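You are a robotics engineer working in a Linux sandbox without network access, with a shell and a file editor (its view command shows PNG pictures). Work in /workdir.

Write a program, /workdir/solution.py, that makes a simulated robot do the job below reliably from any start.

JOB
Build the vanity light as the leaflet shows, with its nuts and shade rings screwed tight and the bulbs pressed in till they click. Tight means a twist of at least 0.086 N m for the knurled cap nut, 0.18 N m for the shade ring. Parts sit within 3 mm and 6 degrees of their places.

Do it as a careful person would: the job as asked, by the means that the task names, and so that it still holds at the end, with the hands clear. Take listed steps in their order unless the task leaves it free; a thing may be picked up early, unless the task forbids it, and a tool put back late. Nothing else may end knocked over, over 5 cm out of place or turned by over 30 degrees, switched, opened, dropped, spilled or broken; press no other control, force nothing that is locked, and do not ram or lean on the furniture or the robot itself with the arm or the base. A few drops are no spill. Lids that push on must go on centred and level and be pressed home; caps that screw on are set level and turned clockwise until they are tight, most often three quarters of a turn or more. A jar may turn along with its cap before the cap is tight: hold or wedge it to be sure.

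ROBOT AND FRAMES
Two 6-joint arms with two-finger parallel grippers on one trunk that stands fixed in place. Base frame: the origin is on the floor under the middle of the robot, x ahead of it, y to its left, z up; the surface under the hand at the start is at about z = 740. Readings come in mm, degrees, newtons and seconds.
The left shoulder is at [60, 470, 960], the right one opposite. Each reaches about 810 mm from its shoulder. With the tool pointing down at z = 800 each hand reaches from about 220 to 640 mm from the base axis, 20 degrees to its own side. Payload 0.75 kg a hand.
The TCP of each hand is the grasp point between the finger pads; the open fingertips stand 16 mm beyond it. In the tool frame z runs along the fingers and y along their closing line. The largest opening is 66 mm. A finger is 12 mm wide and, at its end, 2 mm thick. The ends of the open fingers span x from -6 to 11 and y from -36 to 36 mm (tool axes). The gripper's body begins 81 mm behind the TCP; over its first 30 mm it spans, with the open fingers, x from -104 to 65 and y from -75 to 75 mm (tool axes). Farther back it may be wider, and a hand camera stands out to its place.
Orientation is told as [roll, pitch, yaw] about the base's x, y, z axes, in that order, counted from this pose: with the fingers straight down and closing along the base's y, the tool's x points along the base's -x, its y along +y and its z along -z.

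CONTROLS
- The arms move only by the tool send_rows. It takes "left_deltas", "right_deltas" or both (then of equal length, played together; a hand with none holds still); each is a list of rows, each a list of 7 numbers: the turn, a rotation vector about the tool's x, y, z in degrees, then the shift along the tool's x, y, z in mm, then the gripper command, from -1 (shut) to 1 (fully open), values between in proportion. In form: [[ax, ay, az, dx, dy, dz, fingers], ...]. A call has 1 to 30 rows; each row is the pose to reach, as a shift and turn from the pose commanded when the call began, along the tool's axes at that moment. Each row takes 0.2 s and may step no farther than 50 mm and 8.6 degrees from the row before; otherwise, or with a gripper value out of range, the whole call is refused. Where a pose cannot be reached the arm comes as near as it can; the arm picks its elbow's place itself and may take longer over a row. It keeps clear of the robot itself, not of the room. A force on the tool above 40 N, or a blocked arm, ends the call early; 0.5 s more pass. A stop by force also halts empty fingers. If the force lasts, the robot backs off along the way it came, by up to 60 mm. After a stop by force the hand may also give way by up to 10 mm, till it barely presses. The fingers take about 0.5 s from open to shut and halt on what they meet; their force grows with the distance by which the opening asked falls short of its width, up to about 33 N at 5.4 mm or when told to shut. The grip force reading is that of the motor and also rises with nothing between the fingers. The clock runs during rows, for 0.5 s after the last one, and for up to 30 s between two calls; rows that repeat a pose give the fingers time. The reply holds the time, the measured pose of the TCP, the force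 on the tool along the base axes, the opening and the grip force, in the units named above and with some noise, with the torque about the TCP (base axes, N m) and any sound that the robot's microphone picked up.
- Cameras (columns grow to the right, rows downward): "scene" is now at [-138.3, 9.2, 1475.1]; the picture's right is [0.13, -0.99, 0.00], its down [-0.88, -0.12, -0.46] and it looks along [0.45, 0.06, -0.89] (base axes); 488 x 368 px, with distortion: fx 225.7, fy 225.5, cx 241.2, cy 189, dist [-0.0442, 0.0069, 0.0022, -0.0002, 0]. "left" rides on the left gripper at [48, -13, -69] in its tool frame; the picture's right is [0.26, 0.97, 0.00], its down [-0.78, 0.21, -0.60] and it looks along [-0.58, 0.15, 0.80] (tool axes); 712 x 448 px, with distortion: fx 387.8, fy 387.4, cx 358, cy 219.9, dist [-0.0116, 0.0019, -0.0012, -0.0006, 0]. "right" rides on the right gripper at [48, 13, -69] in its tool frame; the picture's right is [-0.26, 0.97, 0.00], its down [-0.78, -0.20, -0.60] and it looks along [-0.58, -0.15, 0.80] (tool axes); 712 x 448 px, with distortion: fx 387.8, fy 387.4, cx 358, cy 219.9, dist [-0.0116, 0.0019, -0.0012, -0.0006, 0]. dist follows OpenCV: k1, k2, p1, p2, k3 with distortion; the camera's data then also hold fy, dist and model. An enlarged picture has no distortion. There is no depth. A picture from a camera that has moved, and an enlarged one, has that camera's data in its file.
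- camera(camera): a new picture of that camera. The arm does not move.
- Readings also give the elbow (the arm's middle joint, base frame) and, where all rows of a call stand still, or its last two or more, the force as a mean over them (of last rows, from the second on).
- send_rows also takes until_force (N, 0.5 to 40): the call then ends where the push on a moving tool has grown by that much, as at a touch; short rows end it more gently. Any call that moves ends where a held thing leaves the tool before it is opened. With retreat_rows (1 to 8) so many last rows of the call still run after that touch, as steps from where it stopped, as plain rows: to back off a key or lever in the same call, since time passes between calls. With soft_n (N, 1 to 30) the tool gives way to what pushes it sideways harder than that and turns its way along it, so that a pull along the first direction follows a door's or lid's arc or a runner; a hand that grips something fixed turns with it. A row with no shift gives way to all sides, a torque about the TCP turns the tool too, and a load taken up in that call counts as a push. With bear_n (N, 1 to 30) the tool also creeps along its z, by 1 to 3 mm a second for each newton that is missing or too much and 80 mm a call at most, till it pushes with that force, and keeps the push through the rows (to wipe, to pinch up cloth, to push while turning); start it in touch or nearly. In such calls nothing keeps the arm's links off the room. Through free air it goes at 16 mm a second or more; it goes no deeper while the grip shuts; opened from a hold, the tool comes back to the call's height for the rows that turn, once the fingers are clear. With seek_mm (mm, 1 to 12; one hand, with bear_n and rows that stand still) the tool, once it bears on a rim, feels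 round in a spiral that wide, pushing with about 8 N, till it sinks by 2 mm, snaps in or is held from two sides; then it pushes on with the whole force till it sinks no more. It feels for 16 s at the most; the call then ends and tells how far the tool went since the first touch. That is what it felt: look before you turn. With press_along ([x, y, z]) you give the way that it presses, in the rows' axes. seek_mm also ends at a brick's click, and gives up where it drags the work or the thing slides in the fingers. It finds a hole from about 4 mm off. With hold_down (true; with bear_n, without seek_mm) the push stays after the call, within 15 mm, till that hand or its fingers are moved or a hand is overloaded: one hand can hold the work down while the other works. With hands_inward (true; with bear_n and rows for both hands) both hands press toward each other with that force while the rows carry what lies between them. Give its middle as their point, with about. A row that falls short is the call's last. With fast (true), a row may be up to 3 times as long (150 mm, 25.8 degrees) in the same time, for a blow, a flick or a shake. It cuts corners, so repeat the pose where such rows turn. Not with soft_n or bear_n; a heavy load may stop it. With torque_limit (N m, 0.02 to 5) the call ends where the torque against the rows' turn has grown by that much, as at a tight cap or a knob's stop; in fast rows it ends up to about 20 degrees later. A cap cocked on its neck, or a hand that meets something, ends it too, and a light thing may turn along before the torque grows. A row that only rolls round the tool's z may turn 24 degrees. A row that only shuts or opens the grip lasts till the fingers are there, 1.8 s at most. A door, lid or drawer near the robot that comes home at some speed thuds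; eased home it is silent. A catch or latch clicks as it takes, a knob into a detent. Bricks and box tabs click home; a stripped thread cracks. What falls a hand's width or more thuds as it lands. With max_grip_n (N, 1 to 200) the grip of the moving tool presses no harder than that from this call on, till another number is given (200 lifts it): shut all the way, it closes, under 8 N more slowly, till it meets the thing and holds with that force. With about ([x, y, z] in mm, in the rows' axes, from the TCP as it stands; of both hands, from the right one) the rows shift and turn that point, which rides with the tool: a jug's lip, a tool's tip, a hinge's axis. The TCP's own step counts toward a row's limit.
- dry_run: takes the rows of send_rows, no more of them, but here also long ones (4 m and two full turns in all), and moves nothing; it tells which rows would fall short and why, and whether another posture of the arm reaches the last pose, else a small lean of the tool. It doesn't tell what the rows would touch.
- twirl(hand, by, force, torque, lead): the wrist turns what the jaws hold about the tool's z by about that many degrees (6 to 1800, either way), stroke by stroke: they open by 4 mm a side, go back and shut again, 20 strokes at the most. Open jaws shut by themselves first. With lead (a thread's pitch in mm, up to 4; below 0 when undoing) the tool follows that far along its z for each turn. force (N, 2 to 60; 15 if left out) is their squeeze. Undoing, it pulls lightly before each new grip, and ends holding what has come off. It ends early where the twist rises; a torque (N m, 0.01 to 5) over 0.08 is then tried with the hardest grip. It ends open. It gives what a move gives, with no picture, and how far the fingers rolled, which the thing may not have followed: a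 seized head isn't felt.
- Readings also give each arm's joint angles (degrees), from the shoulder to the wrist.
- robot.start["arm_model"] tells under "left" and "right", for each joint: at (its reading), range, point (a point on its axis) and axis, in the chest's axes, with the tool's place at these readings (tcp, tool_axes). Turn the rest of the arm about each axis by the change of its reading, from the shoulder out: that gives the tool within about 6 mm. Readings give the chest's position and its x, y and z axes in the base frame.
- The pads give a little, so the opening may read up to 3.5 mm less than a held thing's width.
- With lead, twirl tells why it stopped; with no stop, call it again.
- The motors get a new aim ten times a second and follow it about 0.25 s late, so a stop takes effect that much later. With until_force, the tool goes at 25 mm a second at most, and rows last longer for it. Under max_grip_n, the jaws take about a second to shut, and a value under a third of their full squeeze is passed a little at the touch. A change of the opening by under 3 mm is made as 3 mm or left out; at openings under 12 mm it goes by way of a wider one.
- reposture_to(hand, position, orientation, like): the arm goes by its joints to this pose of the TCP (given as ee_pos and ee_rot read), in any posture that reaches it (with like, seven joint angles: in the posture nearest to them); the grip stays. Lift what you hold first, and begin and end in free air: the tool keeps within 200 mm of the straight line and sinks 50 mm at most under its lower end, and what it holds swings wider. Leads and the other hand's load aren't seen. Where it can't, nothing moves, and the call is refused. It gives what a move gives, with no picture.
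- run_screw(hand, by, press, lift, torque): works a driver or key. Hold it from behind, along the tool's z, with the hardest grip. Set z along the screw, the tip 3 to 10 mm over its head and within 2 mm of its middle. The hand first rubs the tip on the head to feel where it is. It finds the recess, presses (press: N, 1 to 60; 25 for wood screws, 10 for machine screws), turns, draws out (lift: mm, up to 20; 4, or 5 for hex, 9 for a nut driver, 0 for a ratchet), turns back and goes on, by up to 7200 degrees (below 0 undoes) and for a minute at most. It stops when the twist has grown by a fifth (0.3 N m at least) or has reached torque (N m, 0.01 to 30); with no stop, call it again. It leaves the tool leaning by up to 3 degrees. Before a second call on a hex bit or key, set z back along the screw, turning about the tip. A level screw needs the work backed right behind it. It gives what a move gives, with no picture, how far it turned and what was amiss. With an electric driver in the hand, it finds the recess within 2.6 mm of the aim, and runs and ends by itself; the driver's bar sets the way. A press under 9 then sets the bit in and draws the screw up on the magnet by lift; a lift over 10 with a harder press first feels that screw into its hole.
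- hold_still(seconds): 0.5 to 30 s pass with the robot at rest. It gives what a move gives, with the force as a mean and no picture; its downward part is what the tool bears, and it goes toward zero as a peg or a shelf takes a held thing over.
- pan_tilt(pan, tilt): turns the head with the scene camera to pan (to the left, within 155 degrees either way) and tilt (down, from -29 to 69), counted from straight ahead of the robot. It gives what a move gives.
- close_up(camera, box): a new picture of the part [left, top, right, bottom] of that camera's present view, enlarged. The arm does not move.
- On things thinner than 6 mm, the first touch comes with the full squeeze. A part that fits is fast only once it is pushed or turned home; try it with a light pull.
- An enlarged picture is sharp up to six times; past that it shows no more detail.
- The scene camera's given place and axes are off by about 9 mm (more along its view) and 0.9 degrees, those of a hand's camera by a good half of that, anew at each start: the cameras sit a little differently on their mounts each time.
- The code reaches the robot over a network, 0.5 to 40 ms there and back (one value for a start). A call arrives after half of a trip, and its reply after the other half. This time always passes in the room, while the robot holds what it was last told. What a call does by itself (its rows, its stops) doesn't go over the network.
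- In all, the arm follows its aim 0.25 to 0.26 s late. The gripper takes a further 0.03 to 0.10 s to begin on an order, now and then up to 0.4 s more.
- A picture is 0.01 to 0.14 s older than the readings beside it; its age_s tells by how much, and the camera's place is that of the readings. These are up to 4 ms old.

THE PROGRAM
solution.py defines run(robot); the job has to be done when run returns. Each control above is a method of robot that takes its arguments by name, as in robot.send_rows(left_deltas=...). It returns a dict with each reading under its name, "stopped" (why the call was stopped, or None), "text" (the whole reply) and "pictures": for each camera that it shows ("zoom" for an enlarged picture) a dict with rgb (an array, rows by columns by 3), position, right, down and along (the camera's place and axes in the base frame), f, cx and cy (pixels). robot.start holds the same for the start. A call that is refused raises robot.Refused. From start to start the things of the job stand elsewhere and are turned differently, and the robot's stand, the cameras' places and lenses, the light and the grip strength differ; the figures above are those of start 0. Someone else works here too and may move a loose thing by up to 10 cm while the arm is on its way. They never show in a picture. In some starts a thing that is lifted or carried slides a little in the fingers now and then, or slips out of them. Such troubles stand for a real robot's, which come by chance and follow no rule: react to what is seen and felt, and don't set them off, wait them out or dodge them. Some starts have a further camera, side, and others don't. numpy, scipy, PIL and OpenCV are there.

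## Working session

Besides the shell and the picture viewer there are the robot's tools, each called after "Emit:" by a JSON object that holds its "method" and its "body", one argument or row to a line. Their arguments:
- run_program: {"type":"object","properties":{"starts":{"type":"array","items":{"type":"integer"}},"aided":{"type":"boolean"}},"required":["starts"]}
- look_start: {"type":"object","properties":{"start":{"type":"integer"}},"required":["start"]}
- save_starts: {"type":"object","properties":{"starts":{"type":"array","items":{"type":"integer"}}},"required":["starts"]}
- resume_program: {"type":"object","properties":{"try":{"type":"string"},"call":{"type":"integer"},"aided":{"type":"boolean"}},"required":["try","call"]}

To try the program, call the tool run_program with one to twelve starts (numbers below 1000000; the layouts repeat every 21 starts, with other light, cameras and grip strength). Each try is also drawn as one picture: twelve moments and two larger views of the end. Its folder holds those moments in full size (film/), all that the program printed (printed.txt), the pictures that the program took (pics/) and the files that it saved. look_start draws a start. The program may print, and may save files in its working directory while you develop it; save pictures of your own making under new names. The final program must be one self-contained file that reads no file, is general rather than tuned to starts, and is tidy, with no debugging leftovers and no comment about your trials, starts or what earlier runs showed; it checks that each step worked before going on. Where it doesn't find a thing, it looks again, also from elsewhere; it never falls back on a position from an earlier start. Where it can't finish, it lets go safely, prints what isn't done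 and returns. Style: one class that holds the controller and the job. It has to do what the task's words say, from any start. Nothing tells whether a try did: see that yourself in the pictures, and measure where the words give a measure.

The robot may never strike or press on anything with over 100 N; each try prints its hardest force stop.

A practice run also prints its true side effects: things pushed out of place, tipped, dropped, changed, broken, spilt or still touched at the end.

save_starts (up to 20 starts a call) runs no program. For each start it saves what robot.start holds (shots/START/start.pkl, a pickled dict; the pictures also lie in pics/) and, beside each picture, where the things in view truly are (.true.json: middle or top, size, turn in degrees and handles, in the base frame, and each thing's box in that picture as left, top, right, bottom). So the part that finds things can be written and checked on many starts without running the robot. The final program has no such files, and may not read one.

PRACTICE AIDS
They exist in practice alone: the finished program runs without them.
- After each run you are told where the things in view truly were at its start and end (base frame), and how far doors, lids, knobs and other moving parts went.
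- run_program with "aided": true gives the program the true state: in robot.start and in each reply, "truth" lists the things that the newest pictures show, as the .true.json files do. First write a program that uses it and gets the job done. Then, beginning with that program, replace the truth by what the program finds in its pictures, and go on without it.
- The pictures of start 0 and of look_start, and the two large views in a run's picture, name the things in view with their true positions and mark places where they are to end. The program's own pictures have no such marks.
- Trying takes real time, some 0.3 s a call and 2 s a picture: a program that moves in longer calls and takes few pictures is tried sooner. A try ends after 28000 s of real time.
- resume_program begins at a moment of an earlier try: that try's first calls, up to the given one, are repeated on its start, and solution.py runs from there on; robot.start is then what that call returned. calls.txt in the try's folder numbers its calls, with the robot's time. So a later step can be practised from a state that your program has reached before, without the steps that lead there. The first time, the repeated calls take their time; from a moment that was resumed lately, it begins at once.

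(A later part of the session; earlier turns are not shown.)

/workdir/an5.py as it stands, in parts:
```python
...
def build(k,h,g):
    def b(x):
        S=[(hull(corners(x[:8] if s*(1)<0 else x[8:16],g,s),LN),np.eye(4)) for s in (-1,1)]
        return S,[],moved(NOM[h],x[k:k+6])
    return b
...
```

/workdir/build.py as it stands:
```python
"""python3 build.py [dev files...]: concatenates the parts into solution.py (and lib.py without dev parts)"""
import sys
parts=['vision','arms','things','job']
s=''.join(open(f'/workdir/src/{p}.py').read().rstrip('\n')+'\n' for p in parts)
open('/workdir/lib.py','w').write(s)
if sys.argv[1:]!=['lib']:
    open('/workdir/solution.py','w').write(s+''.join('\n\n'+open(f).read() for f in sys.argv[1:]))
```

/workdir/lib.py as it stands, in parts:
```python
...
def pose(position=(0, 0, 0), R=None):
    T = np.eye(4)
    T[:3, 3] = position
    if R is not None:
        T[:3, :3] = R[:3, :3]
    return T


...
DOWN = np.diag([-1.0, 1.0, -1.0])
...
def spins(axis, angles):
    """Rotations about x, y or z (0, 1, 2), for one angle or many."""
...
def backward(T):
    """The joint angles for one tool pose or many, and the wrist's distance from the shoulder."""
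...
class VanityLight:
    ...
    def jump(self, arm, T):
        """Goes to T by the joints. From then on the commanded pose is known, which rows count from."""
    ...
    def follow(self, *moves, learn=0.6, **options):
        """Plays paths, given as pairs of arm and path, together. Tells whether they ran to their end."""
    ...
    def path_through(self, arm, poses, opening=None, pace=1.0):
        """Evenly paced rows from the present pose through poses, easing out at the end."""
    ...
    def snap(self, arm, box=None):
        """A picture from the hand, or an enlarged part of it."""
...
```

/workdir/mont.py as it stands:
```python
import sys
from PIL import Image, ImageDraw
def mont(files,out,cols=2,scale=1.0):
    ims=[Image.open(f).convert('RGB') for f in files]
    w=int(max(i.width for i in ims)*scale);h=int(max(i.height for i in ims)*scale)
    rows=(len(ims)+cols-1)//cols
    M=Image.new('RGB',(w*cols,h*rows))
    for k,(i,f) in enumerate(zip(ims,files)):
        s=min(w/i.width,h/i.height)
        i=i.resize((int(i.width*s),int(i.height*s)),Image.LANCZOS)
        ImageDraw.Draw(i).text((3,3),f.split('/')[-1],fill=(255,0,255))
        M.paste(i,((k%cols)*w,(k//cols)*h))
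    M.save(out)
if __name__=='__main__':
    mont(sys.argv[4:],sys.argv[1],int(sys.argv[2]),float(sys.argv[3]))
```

Emit:
{"method": "run_program", "body": {
  "starts": [0],
  "aided": true
}}

```text
start 0: the program ran to its end; ended at 47 s after 91 calls; force stops 0; side effects: none; picture: runs/007_start0/film.png
truly, at the start (base frame, mm): lamp cover bar middle [327.0, 150.0, 760.0], turned -90.0 degrees; socket cup middle [367.0, -339.0, 755.0], turned -167.0 degrees; shade gasket middle [573.0, 355.0, 759.0], turned 90.0 degrees; frosted dish shade middle [327.0, 523.0, 766.0], turned 80.0 degrees; socket cup middle [335.0, -161.0, 758.0], turned -98.0 degrees; shade gasket middle [573.0, 275.0, 759.0], turned 90.0 degrees; frosted dish shade middle [558.0, 509.0, 766.0], turned 7.0 degrees; socket cup middle [420.0, -140.0, 758.0], turned 90.0 degrees; shade gasket middle [573.0, 195.0, 759.0], turned 90.0 degrees; frosted dish shade middle [609.0, -197.0, 766.0], turned -52.0 degrees; knurled cap nut middle [420.0, -220.0, 759.0], turned 90.0 degrees; knurled cap nut middle [262.0, -262.0, 749.0], turned -82.0 degrees; shade ring middle [581.0, 116.0, 759.0], turned -70.0 degrees; push-in bulb middle [528.0, 709.0, 759.0], turned 59.0 degrees; shade ring middle [560.0, 13.0, 759.0], turned -124.0 degrees; push-in bulb middle [408.0, 699.0, 759.0], turned 35.0 degrees
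truly, at the end (base frame, mm): lamp cover bar middle [327.0, 150.0, 760.0], turned -90.0 degrees; socket cup middle [367.0, -339.0, 755.0], turned -167.0 degrees; shade gasket middle [573.0, 355.0, 759.0], turned 90.0 degrees; frosted dish shade middle [327.0, 523.0, 766.0], turned 80.0 degrees; socket cup middle [335.0, -161.0, 758.0], turned -98.0 degrees; shade gasket middle [573.0, 275.0, 759.0], turned 90.0 degrees; frosted dish shade middle [558.0, 509.0, 766.0], turned 7.0 degrees; socket cup middle [420.0, -140.0, 758.0], turned 90.0 degrees; shade gasket middle [573.0, 195.0, 759.0], turned 90.0 degrees; frosted dish shade middle [609.0, -197.0, 766.0], turned -52.0 degrees; knurled cap nut middle [420.0, -220.0, 759.0], turned 90.0 degrees; knurled cap nut middle [262.0, -262.0, 749.0], turned -82.0 degrees; shade ring middle [581.0, 116.0, 759.0], turned -70.0 degrees; shade ring middle [560.0, 13.0, 759.0], turned -124.0 degrees; shade ring middle [611.0, -69.0, 759.0], turned -179.0 degrees; lamp backplate middle [443.0, 150.0, 789.0], turned -90.0 degrees
```

```bash
cd /workdir; cat runs/007_start0/notes.txt | cut -c1-220; rm -f m1.png; python3 mont.py m1.png 4 0.55 $(ls runs/007_start0/pics/*_left.png | sed -n 2,7p) $(ls runs/007_start0/pics/*_right.png | sed -n 2,5p)
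```

```text
[37 8.8] mount 0.8167404310271822 [-3.05  1.08  4.23  0.26  0.44  0.04]
[37 8.8] mount 0.7782146150326686 [-3.37  0.4  -0.18  0.19 -0.15  0.58]
[37 8.8] left 0.7682907145044843 306 [-25.5  -17.46  -5.69  -3.1    2.99   0.29]
[37 8.8] left 0.6515335723361642 235 [ 2.39  1.72 -0.34 -0.26 -0.32 -0.13]
[37 8.8] right 0.7237150559916369 53 [-20.05  16.7   -4.96   1.13  -1.91   2.09]
[37 8.8] right 0.8061359102217887 253 [-18.56   8.94   4.97   1.61   2.04   2.92]
[37 8.8] cpu 0.8542853559999999
[39 12.0] bulb [-4.01 -2.76 -5.56 -0.45  0.9   0.22]
[41 13.3] bulb [ 2.98  0.76  1.86  0.05 -0.4  -0.05]
[42 15.7] high [-0.02  0.17  0.83 -0.19 -0.35 -0.03]
[43 15.7] look 0.59 382 [-0.73  2.06 -0.25 -0.76  0.38  0.09]
[44 16.6] hover [ 1.4  -0.56  0.59 -0.03  0.06 -0.2 ]
[45 16.6] look 0.58 442 [-0.83  0.04 -0.43 -0.13 -0.13 -0.17]
[49 19.5] settled 0.22622503887781759 4 [ 0.    0.19 -0.39 -0.02  0.49 -0.13]
[50 19.5] look 0.59 447 [-0.23 -0.13  0.3  -0.13 -0.   -0.09]
[51 20.5] down [-0.14  0.41 -0.6   0.09  0.02  0.44]
[52 22.0] high [ 0.41 -0.04 -0.65  0.11 -0.   -0.04]
[53 22.0] look 0.59 623 [-0.95 -0.92 -0.11  0.11  0.24  0.2 ]
[54 23.0] hover [ 0.41 -0.25 -0.28  0.19  0.34  0.05]
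[55 23.0] look 0.58 649 [-0.91 -0.42 -0.17  0.51 -0.1   0.29]
[58 25.2] settled 0.2502559677901988 3 [ 0.05  0.26  0.31 -0.02  0.16  0.08]
[59 25.2] look 0.58 648 [-0.4  -0.57  0.36  0.32 -0.07  0.26]
[60 26.2] down [-1.03  1.13 -1.77  0.08 -0.06  0.01]
[61 28.5] high [ 0.22  0.02  1.28  0.03 -0.14  0.08]
[62 28.5] look 0.7 612 [ 0.7  -1.62 -2.25 -0.15 -0.54 -0.31]
[63 29.4] hover [0.3  0.05 1.19 0.01 0.1  0.21]
[64 29.4] look 0.7 697 [ 0.57 -1.53 -1.47 -0.24 -0.29 -0.29]
[65 30.2] settled 0.23872389316412598 1 [ 0.1   0.22 -0.54  0.06  0.23  0.13]
[66 30.2] look 0.7 702 [ 0.73 -0.92 -0.69 -0.   -0.19 -0.22]
[67 31.2] down [-0.53 -0.25 -0.29  0.07  0.01 -0.06]
[68 33.8] high [-0.12  0.56  0.66 -0.05 -0.17 -0.15]
[69 33.8] look 0.61 347 [ 0.24  0.67  0.57 -0.42  0.04  0.15]
[70 34.7] hover [0.23 0.03 0.77 0.06 0.2  0.05]
[71 34.7] look 0.57 465 [-0.28 -0.04  0.44 -0.13 -0.12  0.09]
[71 34.7] settled 0.2607102556896251 0 [0.32 0.04 0.71 0.08 0.22 0.04]
[72 34.7] look 0.56 465 [-0.26 -0.03  0.54 -0.12 -0.08  0.07]
[73 35.8] down [-0.44 -0.24 -1.83  0.03  0.27  0.34]
[74 37.8] high [-1.2   0.56 -2.46  0.05 -0.06  0.14]
[75 37.8] look 0.62 437 [-0.21  0.45 -0.25 -0.03  0.16 -0.13]
[76 38.8] hover [ 0.12 -0.6  -0.33  0.06 -0.05 -0.32]
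[77 38.8] look 0.6 490 [-0.03  0.19 -0.41  0.03  0.06 -0.03]
[81 41.9] settled 0.8254463539213694 4 [ 0.24 -0.75  2.74 -0.11 -0.11  0.39]
[82 41.9] look 0.61 493 [-0.02  0.37  0.21  0.01  0.05 -0.01]
[83 42.9] down [ 1.35 -0.54 -0.39 -0.06 -0.2  -0.06]
[83 42.9] [-1.18 -0.07 -0.26  4.08  0.88 -0.38] [ 3.07 -2.59 -0.6 ] [ 0.46  0.05 -0.08] [-0.71 -1.4   0.36] [ 0.12  0.26 -0.01] [[ 0.06 -0.67  0.08  0.15 -0.12  0.  ]
 [-0.07 -0.24  0.15 -0.1  -0.57 -0.13]]
[83 42.9] [ 0.71  0.31  0.08 -2.43 -0.31  2.47] [-1.73  1.44  0.01] [-0.04 -0.04  0.04] [ 0.02  0.03 -0.01] [ 0.06 -0.02  0.06] [[ 0.03  0.23 -0.29  0.05  0.41  0.1 ]
 [-0.05  0.01 -0.17 -0.07  0.18  0.04]]
```

View /workdir/m1.png

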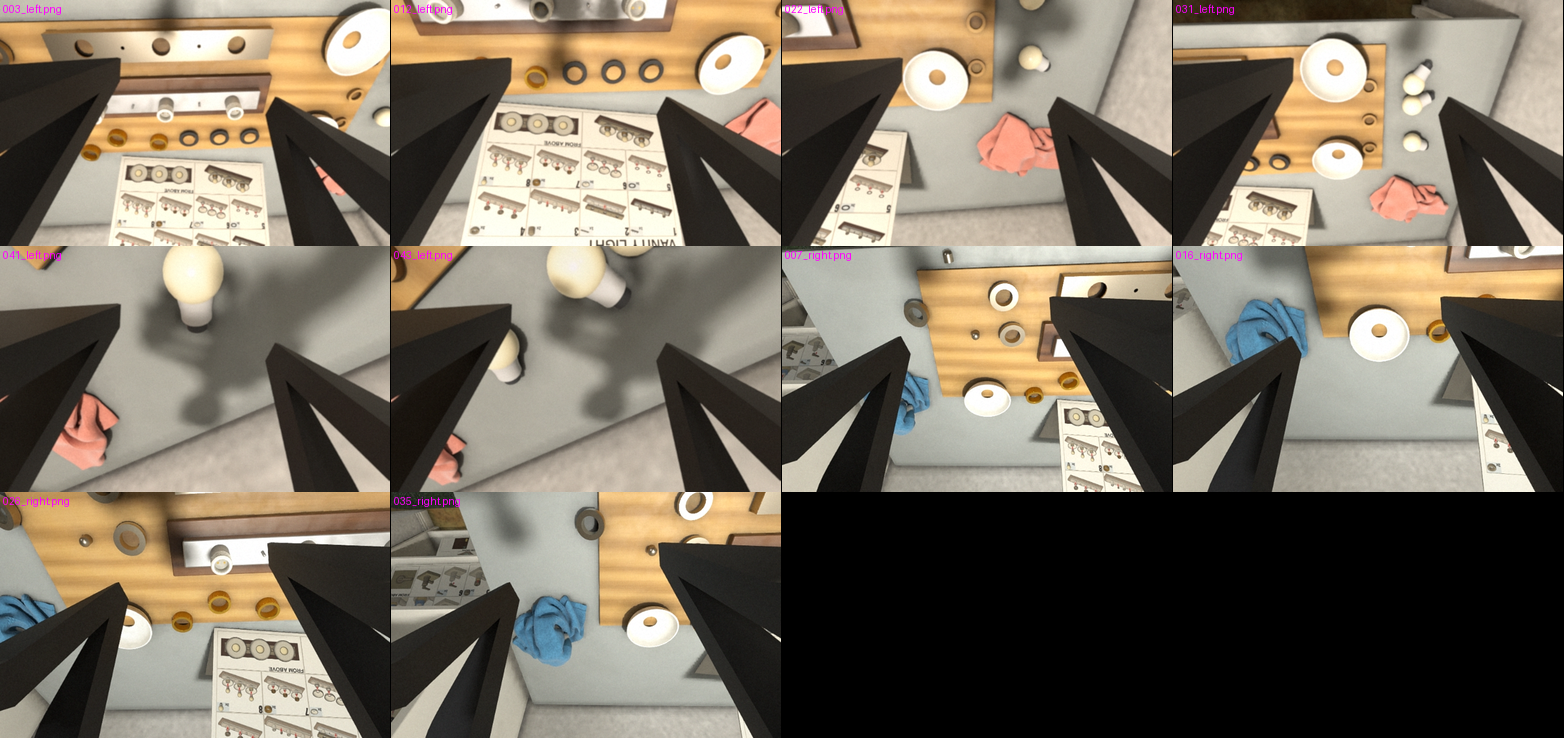

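```bash
cd /workdir
cat > exp3.py <<'EOF'
class Dev(VanityLight):
    def tiles(self,arm):
        self.snap(arm)
        for box in ((0,0,364,229),(348,0,712,229),(174,200,538,429)): self.snap(arm,box)
    def main(self):
        L,R=self.arms
        def at(a,y): return pose([235,y,1110],spins(1,math.radians(7))@spins(2,math.radians(-15*a.side))@DOWN)
        self.jump(L,at(L,700)); self.jump(R,at(R,-30))
        for a in self.arms: self.tiles(a)
        for l,r in ((450,-180),(200,-330)):
            self.follow((L,self.path_through(L,[at(L,l)])),(R,self.path_through(R,[at(R,r)])))
            for a in self.arms: self.tiles(a)
EOF
python3 build.py exp3.py harness.py; python3 - <<'EOF'
import sys; sys.path.insert(0,'/workdir')
from lib import *
for s,ys in ((1,(700,450,200)),(-1,(-30,-180,-330))):
    for y in ys:
        q,d=backward(pose([235-60,y-470*s,1110-960],spins(1,math.radians(7))@spins(2,math.radians(-15*s))@DOWN)); print(np.degrees(q).round(),d)
EOF
```

```text
[ 49. -10.  92.   5. 103.  65.] 462.4787429732683
[ -6. -29. 108.  -1. 108.   9.] 401.7294956835188
[-54.  -4.  85.  -6. 103. -40.] 483.6182251550642
[ 66.  32.  33.   7. 118.  54.] 595.4717354351375
[ 55.  -1.  82.   6. 103.  42.] 495.0622058914762
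[ 35. -21. 102.   4. 105.  21.] 424.95480665846617
```

```bash
cd /workdir; sed -i 's/235,y,1110/235,y,1100/; s/at(R,-30)/at(R,-60)/; s/((450,-180),(200,-330))/((450,-200),(200,-340))/' exp3.py; python3 build.py exp3.py harness.py
```

```text
(no output)
```

Emit:
{"method": "run_program", "body": {
  "starts": [3,4,5,6,7,9,10,11,12,13,17,19],
  "aided": true
}}

```text
start 3: the program ran to its end; ended at 8 s after 28 calls; force stops 0; side effects: none; picture: runs/008_start3/film.png
truly, at the start (base frame, mm): lamp cover bar middle [355.0, 103.0, 760.0], turned -93.0 degrees; socket cup middle [351.0, -173.0, 758.0], turned 36.0 degrees; shade gasket middle [623.0, 305.0, 759.0], turned 90.0 degrees; frosted dish shade middle [420.0, 425.0, 766.0], turned 90.0 degrees; socket cup middle [344.0, -296.0, 758.0], turned -10.0 degrees; shade gasket middle [623.0, 225.0, 759.0], turned 90.0 degrees; frosted dish shade middle [579.0, 440.0, 766.0], turned -15.0 degrees; socket cup middle [470.0, -190.0, 758.0], turned 90.0 degrees; shade gasket middle [623.0, 145.0, 759.0], turned 90.0 degrees; frosted dish shade middle [595.0, -235.0, 766.0], turned 90.0 degrees; knurled cap nut middle [486.0, -249.0, 759.0], turned -134.0 degrees; knurled cap nut middle [412.0, -239.0, 759.0], turned 126.0 degrees; shade ring middle [586.0, -131.0, 759.0], turned 116.0 degrees; push-in bulb middle [447.0, 618.0, 759.0], turned -52.0 degrees; shade ring middle [673.0, -129.0, 759.0], turned -139.0 degrees; push-in bulb middle [634.0, 559.0, 768.0], turned 95.0 degrees
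truly, at the end (base frame, mm): lamp cover bar middle [355.0, 103.0, 760.0], turned -93.0 degrees; socket cup middle [351.0, -173.0, 758.0], turned 36.0 degrees; shade gasket middle [623.0, 305.0, 759.0], turned 90.0 degrees; frosted dish shade middle [420.0, 425.0, 766.0], turned 90.0 degrees; socket cup middle [344.0, -296.0, 758.0], turned -10.0 degrees; shade gasket middle [623.0, 225.0, 759.0], turned 90.0 degrees; frosted dish shade middle [579.0, 440.0, 766.0], turned -15.0 degrees; socket cup middle [470.0, -190.0, 758.0], turned 90.0 degrees; shade gasket middle [623.0, 145.0, 759.0], turned 90.0 degrees; frosted dish shade middle [595.0, -235.0, 766.0], turned 90.0 degrees; knurled cap nut middle [486.0, -249.0, 759.0], turned -134.0 degrees; knurled cap nut middle [412.0, -239.0, 759.0], turned 126.0 degrees; shade ring middle [586.0, -131.0, 759.0], turned 116.0 degrees; push-in bulb middle [447.0, 618.0, 759.0], turned -52.0 degrees; shade ring middle [673.0, -129.0, 759.0], turned -139.0 degrees; push-in bulb middle [634.0, 559.0, 768.0], turned 95.0 degrees

start 4: the program ran to its end; ended at 8 s after 28 calls; force stops 0; side effects: none; picture: runs/008_start4/film.png
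truly, at the start (base frame, mm): lamp cover bar middle [327.0, 150.0, 760.0], turned -90.0 degrees; socket cup middle [366.0, -294.0, 758.0], turned -3.0 degrees; shade gasket middle [573.0, 355.0, 759.0], turned 90.0 degrees; frosted dish shade middle [356.0, 506.0, 766.0], turned 120.0 degrees; socket cup middle [294.0, -162.0, 758.0], turned 128.0 degrees; shade gasket middle [573.0, 275.0, 759.0], turned 90.0 degrees; frosted dish shade middle [540.0, 475.0, 766.0], turned 90.0 degrees; socket cup middle [420.0, -140.0, 758.0], turned 90.0 degrees; shade gasket middle [573.0, 195.0, 759.0], turned 90.0 degrees; frosted dish shade middle [602.0, -231.0, 766.0], turned -146.0 degrees; knurled cap nut middle [479.0, -206.0, 759.0], turned 109.0 degrees; knurled cap nut middle [637.0, -57.0, 749.0], turned -93.0 degrees; shade ring middle [536.0, 102.0, 759.0], turned -172.0 degrees; push-in bulb middle [416.0, 660.0, 759.0], turned 141.0 degrees; shade ring middle [570.0, 16.0, 759.0], turned 49.0 degrees; push-in bulb middle [549.0, 719.0, 759.0], turned 152.0 degrees
truly, at the end (base frame, mm): lamp cover bar middle [327.0, 150.0, 760.0], turned -90.0 degrees; socket cup middle [366.0, -294.0, 758.0], turned -3.0 degrees; shade gasket middle [573.0, 355.0, 759.0], turned 90.0 degrees; frosted dish shade middle [356.0, 506.0, 766.0], turned 120.0 degrees; socket cup middle [294.0, -162.0, 758.0], turned 128.0 degrees; shade gasket middle [573.0, 275.0, 759.0], turned 90.0 degrees; frosted dish shade middle [540.0, 475.0, 766.0], turned 90.0 degrees; socket cup middle [420.0, -140.0, 758.0], turned 90.0 degrees; shade gasket middle [573.0, 195.0, 759.0], turned 90.0 degrees; frosted dish shade middle [602.0, -231.0, 766.0], turned -146.0 degrees; knurled cap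 nut middle [479.0, -206.0, 759.0], turned 109.0 degrees; knurled cap nut middle [637.0, -57.0, 749.0], turned -93.0 degrees; shade ring middle [536.0, 102.0, 759.0], turned -172.0 degrees; push-in bulb middle [416.0, 660.0, 759.0], turned 141.0 degrees; shade ring middle [570.0, 16.0, 759.0], turned 49.0 degrees; push-in bulb middle [549.0, 719.0, 759.0], turned 152.0 degrees

start 5: the program ran to its end; ended at 8 s after 28 calls; force stops 0; side effects: none; picture: runs/008_start5/film.png
truly, at the start (base frame, mm): lamp cover bar middle [327.0, 50.0, 760.0], turned -90.0 degrees; socket cup middle [344.0, -206.0, 758.0], turned -76.0 degrees; shade gasket middle [573.0, 255.0, 759.0], turned 90.0 degrees; frosted dish shade middle [370.0, 375.0, 766.0], turned 90.0 degrees; socket cup middle [356.0, -387.0, 758.0], turned -162.0 degrees; shade gasket middle [573.0, 175.0, 759.0], turned 90.0 degrees; frosted dish shade middle [559.0, 383.0, 766.0], turned 161.0 degrees; socket cup middle [424.0, -265.0, 758.0], turned -113.0 degrees; shade gasket middle [573.0, 95.0, 759.0], turned 90.0 degrees; frosted dish shade middle [562.0, -307.0, 766.0], turned 28.0 degrees; knurled cap nut middle [420.0, -320.0, 759.0], turned 90.0 degrees; knurled cap nut middle [276.0, -386.0, 750.0], turned 142.0 degrees; shade ring middle [548.0, -157.0, 759.0], turned 80.0 degrees; push-in bulb middle [342.0, 574.0, 759.0], turned -162.0 degrees; shade ring middle [611.0, -47.0, 759.0], turned 128.0 degrees; shade ring middle [621.0, -163.0, 759.0], turned -129.0 degrees
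truly, at the end (base frame, mm): lamp cover bar middle [327.0, 50.0, 760.0], turned -90.0 degrees; socket cup middle [344.0, -206.0, 758.0], turned -76.0 degrees; shade gasket middle [573.0, 255.0, 759.0], turned 90.0 degrees; frosted dish shade middle [370.0, 375.0, 766.0], turned 90.0 degrees; socket cup middle [356.0, -387.0, 758.0], turned -162.0 degrees; shade gasket middle [573.0, 175.0, 759.0], turned 90.0 degrees; frosted dish shade middle [559.0, 383.0, 766.0], turned 161.0 degrees; socket cup middle [424.0, -265.0, 758.0], turned -113.0 degrees; shade gasket middle [573.0, 95.0, 759.0], turned 90.0 degrees; frosted dish shade middle [562.0, -307.0, 766.0], turned 28.0 degrees; knurled cap nut middle [420.0, -320.0, 759.0], turned 90.0 degrees; knurled cap nut middle [276.0, -386.0, 750.0], turned 142.0 degrees; shade ring middle [548.0, -157.0, 759.0], turned 80.0 degrees; push-in bulb middle [342.0, 574.0, 759.0], turned -162.0 degrees; shade ring middle [611.0, -47.0, 759.0], turned 128.0 degrees; push-in bulb middle [512.0, 544.0, 763.0], turned 27.0 degrees

start 6: the program ran to its end; ended at 7 s after 28 calls; force stops 0; side effects: none; picture: runs/008_start6/film.png
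truly, at the start (base frame, mm): lamp cover bar middle [377.0, 200.0, 760.0], turned -90.0 degrees; socket cup middle [321.0, -96.0, 755.0], turned 14.0 degrees; shade gasket middle [623.0, 405.0, 759.0], turned 90.0 degrees; frosted dish shade middle [362.0, 670.0, 766.0], turned -92.0 degrees; socket cup middle [366.0, -192.0, 758.0], turned 62.0 degrees; shade gasket middle [623.0, 325.0, 759.0], turned 90.0 degrees; frosted dish shade middle [646.0, 535.0, 766.0], turned -116.0 degrees; socket cup middle [470.0, -90.0, 758.0], turned 90.0 degrees; shade gasket middle [623.0, 245.0, 759.0], turned 90.0 degrees; frosted dish shade middle [619.0, -150.0, 766.0], turned -155.0 degrees; knurled cap nut middle [494.0, -150.0, 759.0], turned -32.0 degrees; knurled cap nut middle [552.0, -268.0, 759.0], turned 173.0 degrees; shade ring middle [606.0, 150.0, 759.0], turned 79.0 degrees; push-in bulb middle [652.0, 668.0, 767.0], turned 106.0 degrees; shade ring middle [673.0, 71.0, 759.0], turned 57.0 degrees; push-in bulb middle [517.0, 725.0, 759.0], turned 25.0 degrees
truly, at the end (base frame, mm): lamp cover bar middle [377.0, 200.0, 760.0], turned -90.0 degrees; socket cup middle [321.0, -96.0, 755.0], turned 14.0 degrees; shade gasket middle [623.0, 405.0, 759.0], turned 90.0 degrees; frosted dish shade middle [362.0, 670.0, 766.0], turned -92.0 degrees; socket cup middle [366.0, -192.0, 758.0], turned 62.0 degrees; shade gasket middle [623.0, 325.0, 759.0], turned 90.0 degrees; frosted dish shade middle [646.0, 535.0, 766.0], turned -116.0 degrees; socket cup middle [470.0, -90.0, 758.0], turned 90.0 degrees; shade gasket middle [623.0, 245.0, 759.0], turned 90.0 degrees; frosted dish shade middle [619.0, -150.0, 766.0], turned -155.0 degrees; knurled cap nut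 middle [494.0, -150.0, 759.0], turned -32.0 degrees; knurled cap nut middle [552.0, -268.0, 759.0], turned 173.0 degrees; shade ring middle [606.0, 150.0, 759.0], turned 79.0 degrees; push-in bulb middle [652.0, 668.0, 767.0], turned 106.0 degrees; shade ring middle [673.0, 71.0, 759.0], turned 57.0 degrees; push-in bulb middle [517.0, 725.0, 759.0], turned 25.0 degrees

start 7: the program ran to its end; ended at 8 s after 28 calls; force stops 0; side effects: none; picture: runs/008_start7/film.png
truly, at the start (base frame, mm): lamp cover bar middle [327.0, 50.0, 760.0], turned -90.0 degrees; socket cup middle [330.0, -230.0, 758.0], turned 90.0 degrees; shade gasket middle [573.0, 255.0, 759.0], turned 90.0 degrees; frosted dish shade middle [370.0, 375.0, 766.0], turned 90.0 degrees; socket cup middle [340.0, -387.0, 758.0], turned 79.0 degrees; shade gasket middle [573.0, 175.0, 759.0], turned 90.0 degrees; frosted dish shade middle [540.0, 375.0, 766.0], turned 90.0 degrees; socket cup middle [420.0, -240.0, 758.0], turned 90.0 degrees; shade gasket middle [573.0, 95.0, 759.0], turned 90.0 degrees; frosted dish shade middle [562.0, -340.0, 766.0], turned -88.0 degrees; knurled cap nut middle [411.0, -304.0, 759.0], turned -1.0 degrees; shade ring middle [545.0, -214.0, 759.0], turned 45.0 degrees; push-in bulb middle [272.0, 482.0, 763.0], turned -178.0 degrees; shade ring middle [584.0, -98.0, 759.0], turned 59.0 degrees; push-in bulb middle [696.0, 399.0, 759.0], turned -172.0 degrees; shade ring middle [642.0, -176.0, 755.0], turned -97.0 degrees
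truly, at the end (base frame, mm): lamp cover bar middle [327.0, 50.0, 760.0], turned -90.0 degrees; socket cup middle [330.0, -230.0, 758.0], turned 90.0 degrees; shade gasket middle [573.0, 255.0, 759.0], turned 90.0 degrees; frosted dish shade middle [370.0, 375.0, 766.0], turned 90.0 degrees; socket cup middle [340.0, -387.0, 758.0], turned 79.0 degrees; shade gasket middle [573.0, 175.0, 759.0], turned 90.0 degrees; frosted dish shade middle [540.0, 375.0, 766.0], turned 90.0 degrees; socket cup middle [420.0, -240.0, 758.0], turned 90.0 degrees; shade gasket middle [573.0, 95.0, 759.0], turned 90.0 degrees; frosted dish shade middle [562.0, -340.0, 766.0], turned -88.0 degrees; knurled cap nut middle [411.0, -304.0, 759.0], turned -1.0 degrees; knurled cap nut middle [261.0, -344.0, 750.0], turned -121.0 degrees; shade ring middle [545.0, -214.0, 759.0], turned 45.0 degrees; push-in bulb middle [272.0, 482.0, 763.0], turned -178.0 degrees; shade ring middle [584.0, -98.0, 759.0], turned 59.0 degrees; push-in bulb middle [696.0, 399.0, 759.0], turned -172.0 degrees

start 9: the program ran to its end; ended at 7 s after 28 calls; force stops 0; side effects: none; picture: runs/008_start9/film.png
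truly, at the start (base frame, mm): lamp cover bar middle [377.0, 200.0, 760.0], turned -90.0 degrees; socket cup middle [363.0, -67.0, 758.0], turned 157.0 degrees; shade gasket middle [623.0, 405.0, 759.0], turned 90.0 degrees; frosted dish shade middle [420.0, 525.0, 766.0], turned 90.0 degrees; socket cup middle [327.0, -166.0, 756.0], turned -136.0 degrees; shade gasket middle [623.0, 325.0, 759.0], turned 90.0 degrees; frosted dish shade middle [590.0, 525.0, 766.0], turned 90.0 degrees; socket cup middle [457.0, -166.0, 758.0], turned -103.0 degrees; shade gasket middle [623.0, 245.0, 759.0], turned 90.0 degrees; frosted dish shade middle [670.0, -115.0, 766.0], turned 166.0 degrees; knurled cap nut middle [542.0, -162.0, 759.0], turned -10.0 degrees; knurled cap nut middle [440.0, -71.0, 759.0], turned -129.0 degrees; shade ring middle [549.0, -86.0, 759.0], turned -148.0 degrees; push-in bulb middle [661.0, 695.0, 763.0], turned 36.0 degrees; shade ring middle [604.0, 150.0, 759.0], turned 3.0 degrees; push-in bulb middle [330.0, 682.0, 765.0], turned 153.0 degrees
truly, at the end (base frame, mm): lamp cover bar middle [377.0, 200.0, 760.0], turned -90.0 degrees; socket cup middle [363.0, -67.0, 758.0], turned 157.0 degrees; shade gasket middle [623.0, 405.0, 759.0], turned 90.0 degrees; frosted dish shade middle [420.0, 525.0, 766.0], turned 90.0 degrees; socket cup middle [327.0, -166.0, 756.0], turned -136.0 degrees; shade gasket middle [623.0, 325.0, 759.0], turned 90.0 degrees; frosted dish shade middle [590.0, 525.0, 766.0], turned 90.0 degrees; socket cup middle [457.0, -166.0, 758.0], turned -103.0 degrees; shade gasket middle [623.0, 245.0, 759.0], turned 90.0 degrees; frosted dish shade middle [670.0, -115.0, 766.0], turned 166.0 degrees; knurled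 cap nut middle [542.0, -162.0, 759.0], turned -10.0 degrees; shade ring middle [549.0, -86.0, 759.0], turned -148.0 degrees; push-in bulb middle [661.0, 695.0, 763.0], turned 36.0 degrees; shade ring middle [604.0, 150.0, 759.0], turned 3.0 degrees; push-in bulb middle [330.0, 682.0, 765.0], turned 153.0 degrees; shade ring middle [679.0, 69.0, 758.0], turned 71.0 degrees

start 10: the program ran to its end; ended at 7 s after 28 calls; force stops 0; side effects: none; picture: runs/008_start10/film.png
truly, at the start (base frame, mm): lamp cover bar middle [327.0, 250.0, 760.0], turned -90.0 degrees; socket cup middle [506.0, -91.0, 758.0], turned 38.0 degrees; shade gasket middle [573.0, 455.0, 759.0], turned 90.0 degrees; frosted dish shade middle [314.0, 754.0, 762.0], turned 47.0 degrees; socket cup middle [347.0, -142.0, 758.0], turned 74.0 degrees; shade gasket middle [573.0, 375.0, 759.0], turned 90.0 degrees; frosted dish shade middle [540.0, 575.0, 766.0], turned 90.0 degrees; socket cup middle [420.0, -40.0, 758.0], turned 90.0 degrees; shade gasket middle [573.0, 295.0, 759.0], turned 90.0 degrees; frosted dish shade middle [629.0, -87.0, 765.0], turned -172.0 degrees; knurled cap nut middle [436.0, -103.0, 759.0], turned 146.0 degrees; knurled cap nut middle [431.0, -311.0, 750.0], turned -120.0 degrees; shade ring middle [572.0, 109.0, 759.0], turned 91.0 degrees; push-in bulb middle [269.0, 514.0, 763.0], turned -58.0 degrees; shade ring middle [633.0, 174.0, 757.0], turned 4.0 degrees; push-in bulb middle [696.0, 576.0, 759.0], turned 106.0 degrees
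truly, at the end (base frame, mm): lamp cover bar middle [327.0, 250.0, 760.0], turned -90.0 degrees; socket cup middle [506.0, -91.0, 758.0], turned 38.0 degrees; shade gasket middle [573.0, 455.0, 759.0], turned 90.0 degrees; frosted dish shade middle [314.0, 754.0, 762.0], turned 47.0 degrees; socket cup middle [347.0, -142.0, 758.0], turned 74.0 degrees; shade gasket middle [573.0, 375.0, 759.0], turned 90.0 degrees; frosted dish shade middle [540.0, 575.0, 766.0], turned 90.0 degrees; socket cup middle [420.0, -40.0, 758.0], turned 90.0 degrees; shade gasket middle [573.0, 295.0, 759.0], turned 90.0 degrees; frosted dish shade middle [629.0, -87.0, 765.0], turned -172.0 degrees; knurled cap nut middle [436.0, -103.0, 759.0], turned 146.0 degrees; knurled cap nut middle [431.0, -311.0, 750.0], turned -120.0 degrees; shade ring middle [572.0, 109.0, 759.0], turned 91.0 degrees; push-in bulb middle [269.0, 514.0, 763.0], turned -58.0 degrees; shade ring middle [633.0, 174.0, 757.0], turned 4.0 degrees; push-in bulb middle [696.0, 576.0, 759.0], turned 106.0 degrees

start 11: the program ran to its end; ended at 7 s after 28 calls; force stops 0; side effects: none; picture: runs/008_start11/film.png
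truly, at the start (base frame, mm): lamp cover bar middle [327.0, 350.0, 760.0], turned -90.0 degrees; socket cup middle [349.0, -36.0, 758.0], turned 57.0 degrees; shade gasket middle [573.0, 555.0, 759.0], turned 90.0 degrees; frosted dish shade middle [370.0, 675.0, 766.0], turned 90.0 degrees; socket cup middle [363.0, -139.0, 754.0], turned 60.0 degrees; shade gasket middle [573.0, 475.0, 759.0], turned 90.0 degrees; frosted dish shade middle [540.0, 675.0, 766.0], turned 90.0 degrees; socket cup middle [420.0, 60.0, 758.0], turned 90.0 degrees; shade gasket middle [573.0, 395.0, 759.0], turned 90.0 degrees; frosted dish shade middle [642.0, 2.0, 763.0], turned 101.0 degrees; knurled cap nut middle [451.0, 9.0, 759.0], turned 25.0 degrees; knurled cap nut middle [324.0, 99.0, 759.0], turned -65.0 degrees; shade ring middle [573.0, 305.0, 759.0], turned 90.0 degrees; push-in bulb middle [489.0, 796.0, 772.0], turned 63.0 degrees; shade ring middle [607.0, 213.0, 759.0], turned 24.0 degrees; push-in bulb middle [303.0, 796.0, 768.0], turned 169.0 degrees
truly, at the end (base frame, mm): lamp cover bar middle [327.0, 350.0, 760.0], turned -90.0 degrees; socket cup middle [349.0, -36.0, 758.0], turned 57.0 degrees; shade gasket middle [573.0, 555.0, 759.0], turned 90.0 degrees; frosted dish shade middle [370.0, 675.0, 766.0], turned 90.0 degrees; socket cup middle [363.0, -139.0, 754.0], turned 60.0 degrees; shade gasket middle [573.0, 475.0, 759.0], turned 90.0 degrees; frosted dish shade middle [540.0, 675.0, 766.0], turned 90.0 degrees; socket cup middle [420.0, 60.0, 758.0], turned 90.0 degrees; shade gasket middle [573.0, 395.0, 759.0], turned 90.0 degrees; frosted dish shade middle [642.0, 2.0, 763.0], turned 101.0 degrees; knurled cap nut middle [451.0, 9.0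, 759.0], turned 25.0 degrees; knurled cap nut middle [324.0, 99.0, 759.0], turned -65.0 degrees; shade ring middle [573.0, 305.0, 759.0], turned 90.0 degrees; push-in bulb middle [489.0, 796.0, 772.0], turned 63.0 degrees; shade ring middle [607.0, 213.0, 759.0], turned 24.0 degrees; push-in bulb middle [303.0, 796.0, 768.0], turned 169.0 degrees

start 12: the program ran to its end; ended at 8 s after 28 calls; force stops 0; side effects: none; picture: runs/008_start12/film.png
truly, at the start (base frame, mm): lamp cover bar middle [327.0, 150.0, 760.0], turned -90.0 degrees; socket cup middle [622.0, -81.0, 758.0], turned 175.0 degrees; shade gasket middle [573.0, 355.0, 759.0], turned 90.0 degrees; frosted dish shade middle [326.0, 470.0, 766.0], turned -177.0 degrees; socket cup middle [280.0, -300.0, 757.0], turned 82.0 degrees; shade gasket middle [573.0, 275.0, 759.0], turned 90.0 degrees; frosted dish shade middle [540.0, 475.0, 766.0], turned 90.0 degrees; socket cup middle [404.0, -150.0, 758.0], turned -99.0 degrees; shade gasket middle [573.0, 195.0, 759.0], turned 90.0 degrees; frosted dish shade middle [545.0, -185.0, 766.0], turned 90.0 degrees; knurled cap nut middle [456.0, -226.0, 759.0], turned 142.0 degrees; knurled cap nut middle [375.0, -238.0, 759.0], turned -86.0 degrees; shade ring middle [573.0, 105.0, 759.0], turned 90.0 degrees; push-in bulb middle [418.0, 655.0, 759.0], turned -142.0 degrees; shade ring middle [538.0, 1.0, 759.0], turned 95.0 degrees; push-in bulb middle [723.0, 495.0, 759.0], turned 76.0 degrees
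truly, at the end (base frame, mm): lamp cover bar middle [327.0, 150.0, 760.0], turned -90.0 degrees; socket cup middle [622.0, -81.0, 758.0], turned 175.0 degrees; shade gasket middle [573.0, 355.0, 759.0], turned 90.0 degrees; frosted dish shade middle [326.0, 470.0, 766.0], turned -177.0 degrees; socket cup middle [280.0, -300.0, 757.0], turned 82.0 degrees; shade gasket middle [573.0, 275.0, 759.0], turned 90.0 degrees; frosted dish shade middle [540.0, 475.0, 766.0], turned 90.0 degrees; socket cup middle [404.0, -150.0, 758.0], turned -99.0 degrees; shade gasket middle [573.0, 195.0, 759.0], turned 90.0 degrees; frosted dish shade middle [545.0, -185.0, 766.0], turned 90.0 degrees; knurled cap nut middle [456.0, -226.0, 759.0], turned 142.0 degrees; knurled cap nut middle [375.0, -238.0, 759.0], turned -86.0 degrees; shade ring middle [573.0, 105.0, 759.0], turned 90.0 degrees; push-in bulb middle [418.0, 655.0, 759.0], turned -142.0 degrees; shade ring middle [538.0, 1.0, 759.0], turned 95.0 degrees; push-in bulb middle [723.0, 495.0, 759.0], turned 76.0 degrees

start 13: the program ran to its end; ended at 7 s after 28 calls; force stops 0; side effects: none; picture: runs/008_start13/film.png
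truly, at the start (base frame, mm): lamp cover bar middle [327.0, 250.0, 760.0], turned -90.0 degrees; socket cup middle [366.0, -201.0, 758.0], turned -97.0 degrees; shade gasket middle [573.0, 455.0, 759.0], turned 90.0 degrees; frosted dish shade middle [382.0, 572.0, 766.0], turned -21.0 degrees; socket cup middle [277.0, -122.0, 756.0], turned -145.0 degrees; shade gasket middle [573.0, 375.0, 759.0], turned 90.0 degrees; frosted dish shade middle [540.0, 575.0, 766.0], turned 90.0 degrees; socket cup middle [395.0, -50.0, 758.0], turned 101.0 degrees; shade gasket middle [573.0, 295.0, 759.0], turned 90.0 degrees; frosted dish shade middle [595.0, -125.0, 766.0], turned -165.0 degrees; knurled cap nut middle [470.0, -101.0, 759.0], turned 80.0 degrees; knurled cap nut middle [305.0, -213.0, 759.0], turned -139.0 degrees; shade ring middle [573.0, 205.0, 759.0], turned 90.0 degrees; push-in bulb middle [327.0, 716.0, 771.0], turned -18.0 degrees; shade ring middle [636.0, 117.0, 756.0], turned -80.0 degrees; push-in bulb middle [593.0, 676.0, 768.0], turned -97.0 degrees
truly, at the end (base frame, mm): lamp cover bar middle [327.0, 250.0, 760.0], turned -90.0 degrees; socket cup middle [366.0, -201.0, 758.0], turned -97.0 degrees; shade gasket middle [573.0, 455.0, 759.0], turned 90.0 degrees; frosted dish shade middle [382.0, 572.0, 766.0], turned -21.0 degrees; socket cup middle [277.0, -122.0, 756.0], turned -145.0 degrees; shade gasket middle [573.0, 375.0, 759.0], turned 90.0 degrees; frosted dish shade middle [540.0, 575.0, 766.0], turned 90.0 degrees; socket cup middle [395.0, -50.0, 758.0], turned 101.0 degrees; shade gasket middle [573.0, 295.0, 759.0], turned 90.0 degrees; frosted dish shade middle [595.0, -125.0, 766.0], turned -165.0 degrees; knurled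 cap nut middle [470.0, -101.0, 759.0], turned 80.0 degrees; knurled cap nut middle [305.0, -213.0, 759.0], turned -139.0 degrees; shade ring middle [573.0, 205.0, 759.0], turned 90.0 degrees; push-in bulb middle [327.0, 716.0, 771.0], turned -18.0 degrees; shade ring middle [636.0, 117.0, 756.0], turned -80.0 degrees; push-in bulb middle [593.0, 676.0, 768.0], turned -97.0 degrees

start 17: the program ran to its end; ended at 8 s after 28 calls; force stops 0; side effects: none; picture: runs/008_start17/film.png
truly, at the start (base frame, mm): lamp cover bar middle [327.0, 200.0, 760.0], turned -90.0 degrees; socket cup middle [299.0, -124.0, 758.0], turned 13.0 degrees; shade gasket middle [573.0, 405.0, 759.0], turned 90.0 degrees; frosted dish shade middle [336.0, 518.0, 766.0], turned -83.0 degrees; socket cup middle [308.0, -219.0, 758.0], turned 96.0 degrees; shade gasket middle [573.0, 325.0, 759.0], turned 90.0 degrees; frosted dish shade middle [516.0, 541.0, 766.0], turned -180.0 degrees; socket cup middle [420.0, -90.0, 758.0], turned 90.0 degrees; shade gasket middle [573.0, 245.0, 759.0], turned 90.0 degrees; frosted dish shade middle [557.0, -208.0, 766.0], turned -8.0 degrees; knurled cap nut middle [421.0, -144.0, 759.0], turned -129.0 degrees; knurled cap nut middle [523.0, -10.0, 759.0], turned -83.0 degrees; shade ring middle [575.0, 72.0, 759.0], turned 90.0 degrees; push-in bulb middle [282.0, 608.0, 764.0], turned -82.0 degrees; shade ring middle [502.0, -64.0, 759.0], turned 86.0 degrees; push-in bulb middle [405.0, 726.0, 759.0], turned 35.0 degrees
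truly, at the end (base frame, mm): lamp cover bar middle [327.0, 200.0, 760.0], turned -90.0 degrees; socket cup middle [299.0, -124.0, 758.0], turned 13.0 degrees; shade gasket middle [573.0, 405.0, 759.0], turned 90.0 degrees; frosted dish shade middle [336.0, 518.0, 766.0], turned -83.0 degrees; socket cup middle [308.0, -219.0, 758.0], turned 96.0 degrees; shade gasket middle [573.0, 325.0, 759.0], turned 90.0 degrees; frosted dish shade middle [516.0, 541.0, 766.0], turned -180.0 degrees; socket cup middle [420.0, -90.0, 758.0], turned 90.0 degrees; shade gasket middle [573.0, 245.0, 759.0], turned 90.0 degrees; frosted dish shade middle [557.0, -208.0, 766.0], turned -8.0 degrees; knurled cap nut middle [421.0, -144.0, 759.0], turned -129.0 degrees; knurled cap nut middle [523.0, -10.0, 759.0], turned -83.0 degrees; shade ring middle [575.0, 72.0, 759.0], turned 90.0 degrees; push-in bulb middle [282.0, 608.0, 764.0], turned -82.0 degrees; shade ring middle [502.0, -64.0, 759.0], turned 86.0 degrees; push-in bulb middle [405.0, 726.0, 759.0], turned 35.0 degrees

start 19: the program ran to its end; ended at 7 s after 28 calls; force stops 0; side effects: none; picture: runs/008_start19/film.png
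truly, at the start (base frame, mm): lamp cover bar middle [303.0, 235.0, 760.0], turned -87.0 degrees; socket cup middle [330.0, -284.0, 755.0], turned 8.0 degrees; shade gasket middle [573.0, 405.0, 759.0], turned 90.0 degrees; frosted dish shade middle [370.0, 525.0, 766.0], turned 90.0 degrees; socket cup middle [322.0, -91.0, 758.0], turned 79.0 degrees; shade gasket middle [573.0, 325.0, 759.0], turned 90.0 degrees; frosted dish shade middle [655.0, 544.0, 762.0], turned 161.0 degrees; socket cup middle [420.0, -90.0, 758.0], turned 90.0 degrees; shade gasket middle [573.0, 245.0, 759.0], turned 90.0 degrees; frosted dish shade middle [545.0, -135.0, 766.0], turned 90.0 degrees; knurled cap nut middle [442.0, -143.0, 759.0], turned 72.0 degrees; knurled cap nut middle [657.0, -99.0, 750.0], turned -115.0 degrees; shade ring middle [545.0, 99.0, 759.0], turned 116.0 degrees; push-in bulb middle [499.0, 510.0, 768.0], turned 172.0 degrees; shade ring middle [633.0, -16.0, 757.0], turned 178.0 degrees; push-in bulb middle [520.0, 745.0, 759.0], turned 159.0 degrees
truly, at the end (base frame, mm): lamp cover bar middle [303.0, 235.0, 760.0], turned -87.0 degrees; socket cup middle [330.0, -284.0, 755.0], turned 8.0 degrees; shade gasket middle [573.0, 405.0, 759.0], turned 90.0 degrees; frosted dish shade middle [370.0, 525.0, 766.0], turned 90.0 degrees; socket cup middle [322.0, -91.0, 758.0], turned 79.0 degrees; shade gasket middle [573.0, 325.0, 759.0], turned 90.0 degrees; frosted dish shade middle [655.0, 544.0, 762.0], turned 161.0 degrees; socket cup middle [420.0, -90.0, 758.0], turned 90.0 degrees; shade gasket middle [573.0, 245.0, 759.0], turned 90.0 degrees; frosted dish shade middle [545.0, -135.0, 766.0], turned 90.0 degrees; knurled cap nut middle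 [442.0, -143.0, 759.0], turned 72.0 degrees; knurled cap nut middle [657.0, -99.0, 750.0], turned -115.0 degrees; shade ring middle [545.0, 99.0, 759.0], turned 116.0 degrees; push-in bulb middle [499.0, 510.0, 768.0], turned 172.0 degrees; shade ring middle [633.0, -16.0, 757.0], turned 178.0 degrees; push-in bulb middle [520.0, 745.0, 759.0], turned 159.0 degrees
```

```bash
cd /workdir; rm -f m1.png; python3 mont.py m1.png 3 0.72 runs/008_start{3,6,7,9,10,11,13,17,19}/pics/003_left.png
```

```text
(no output)
```

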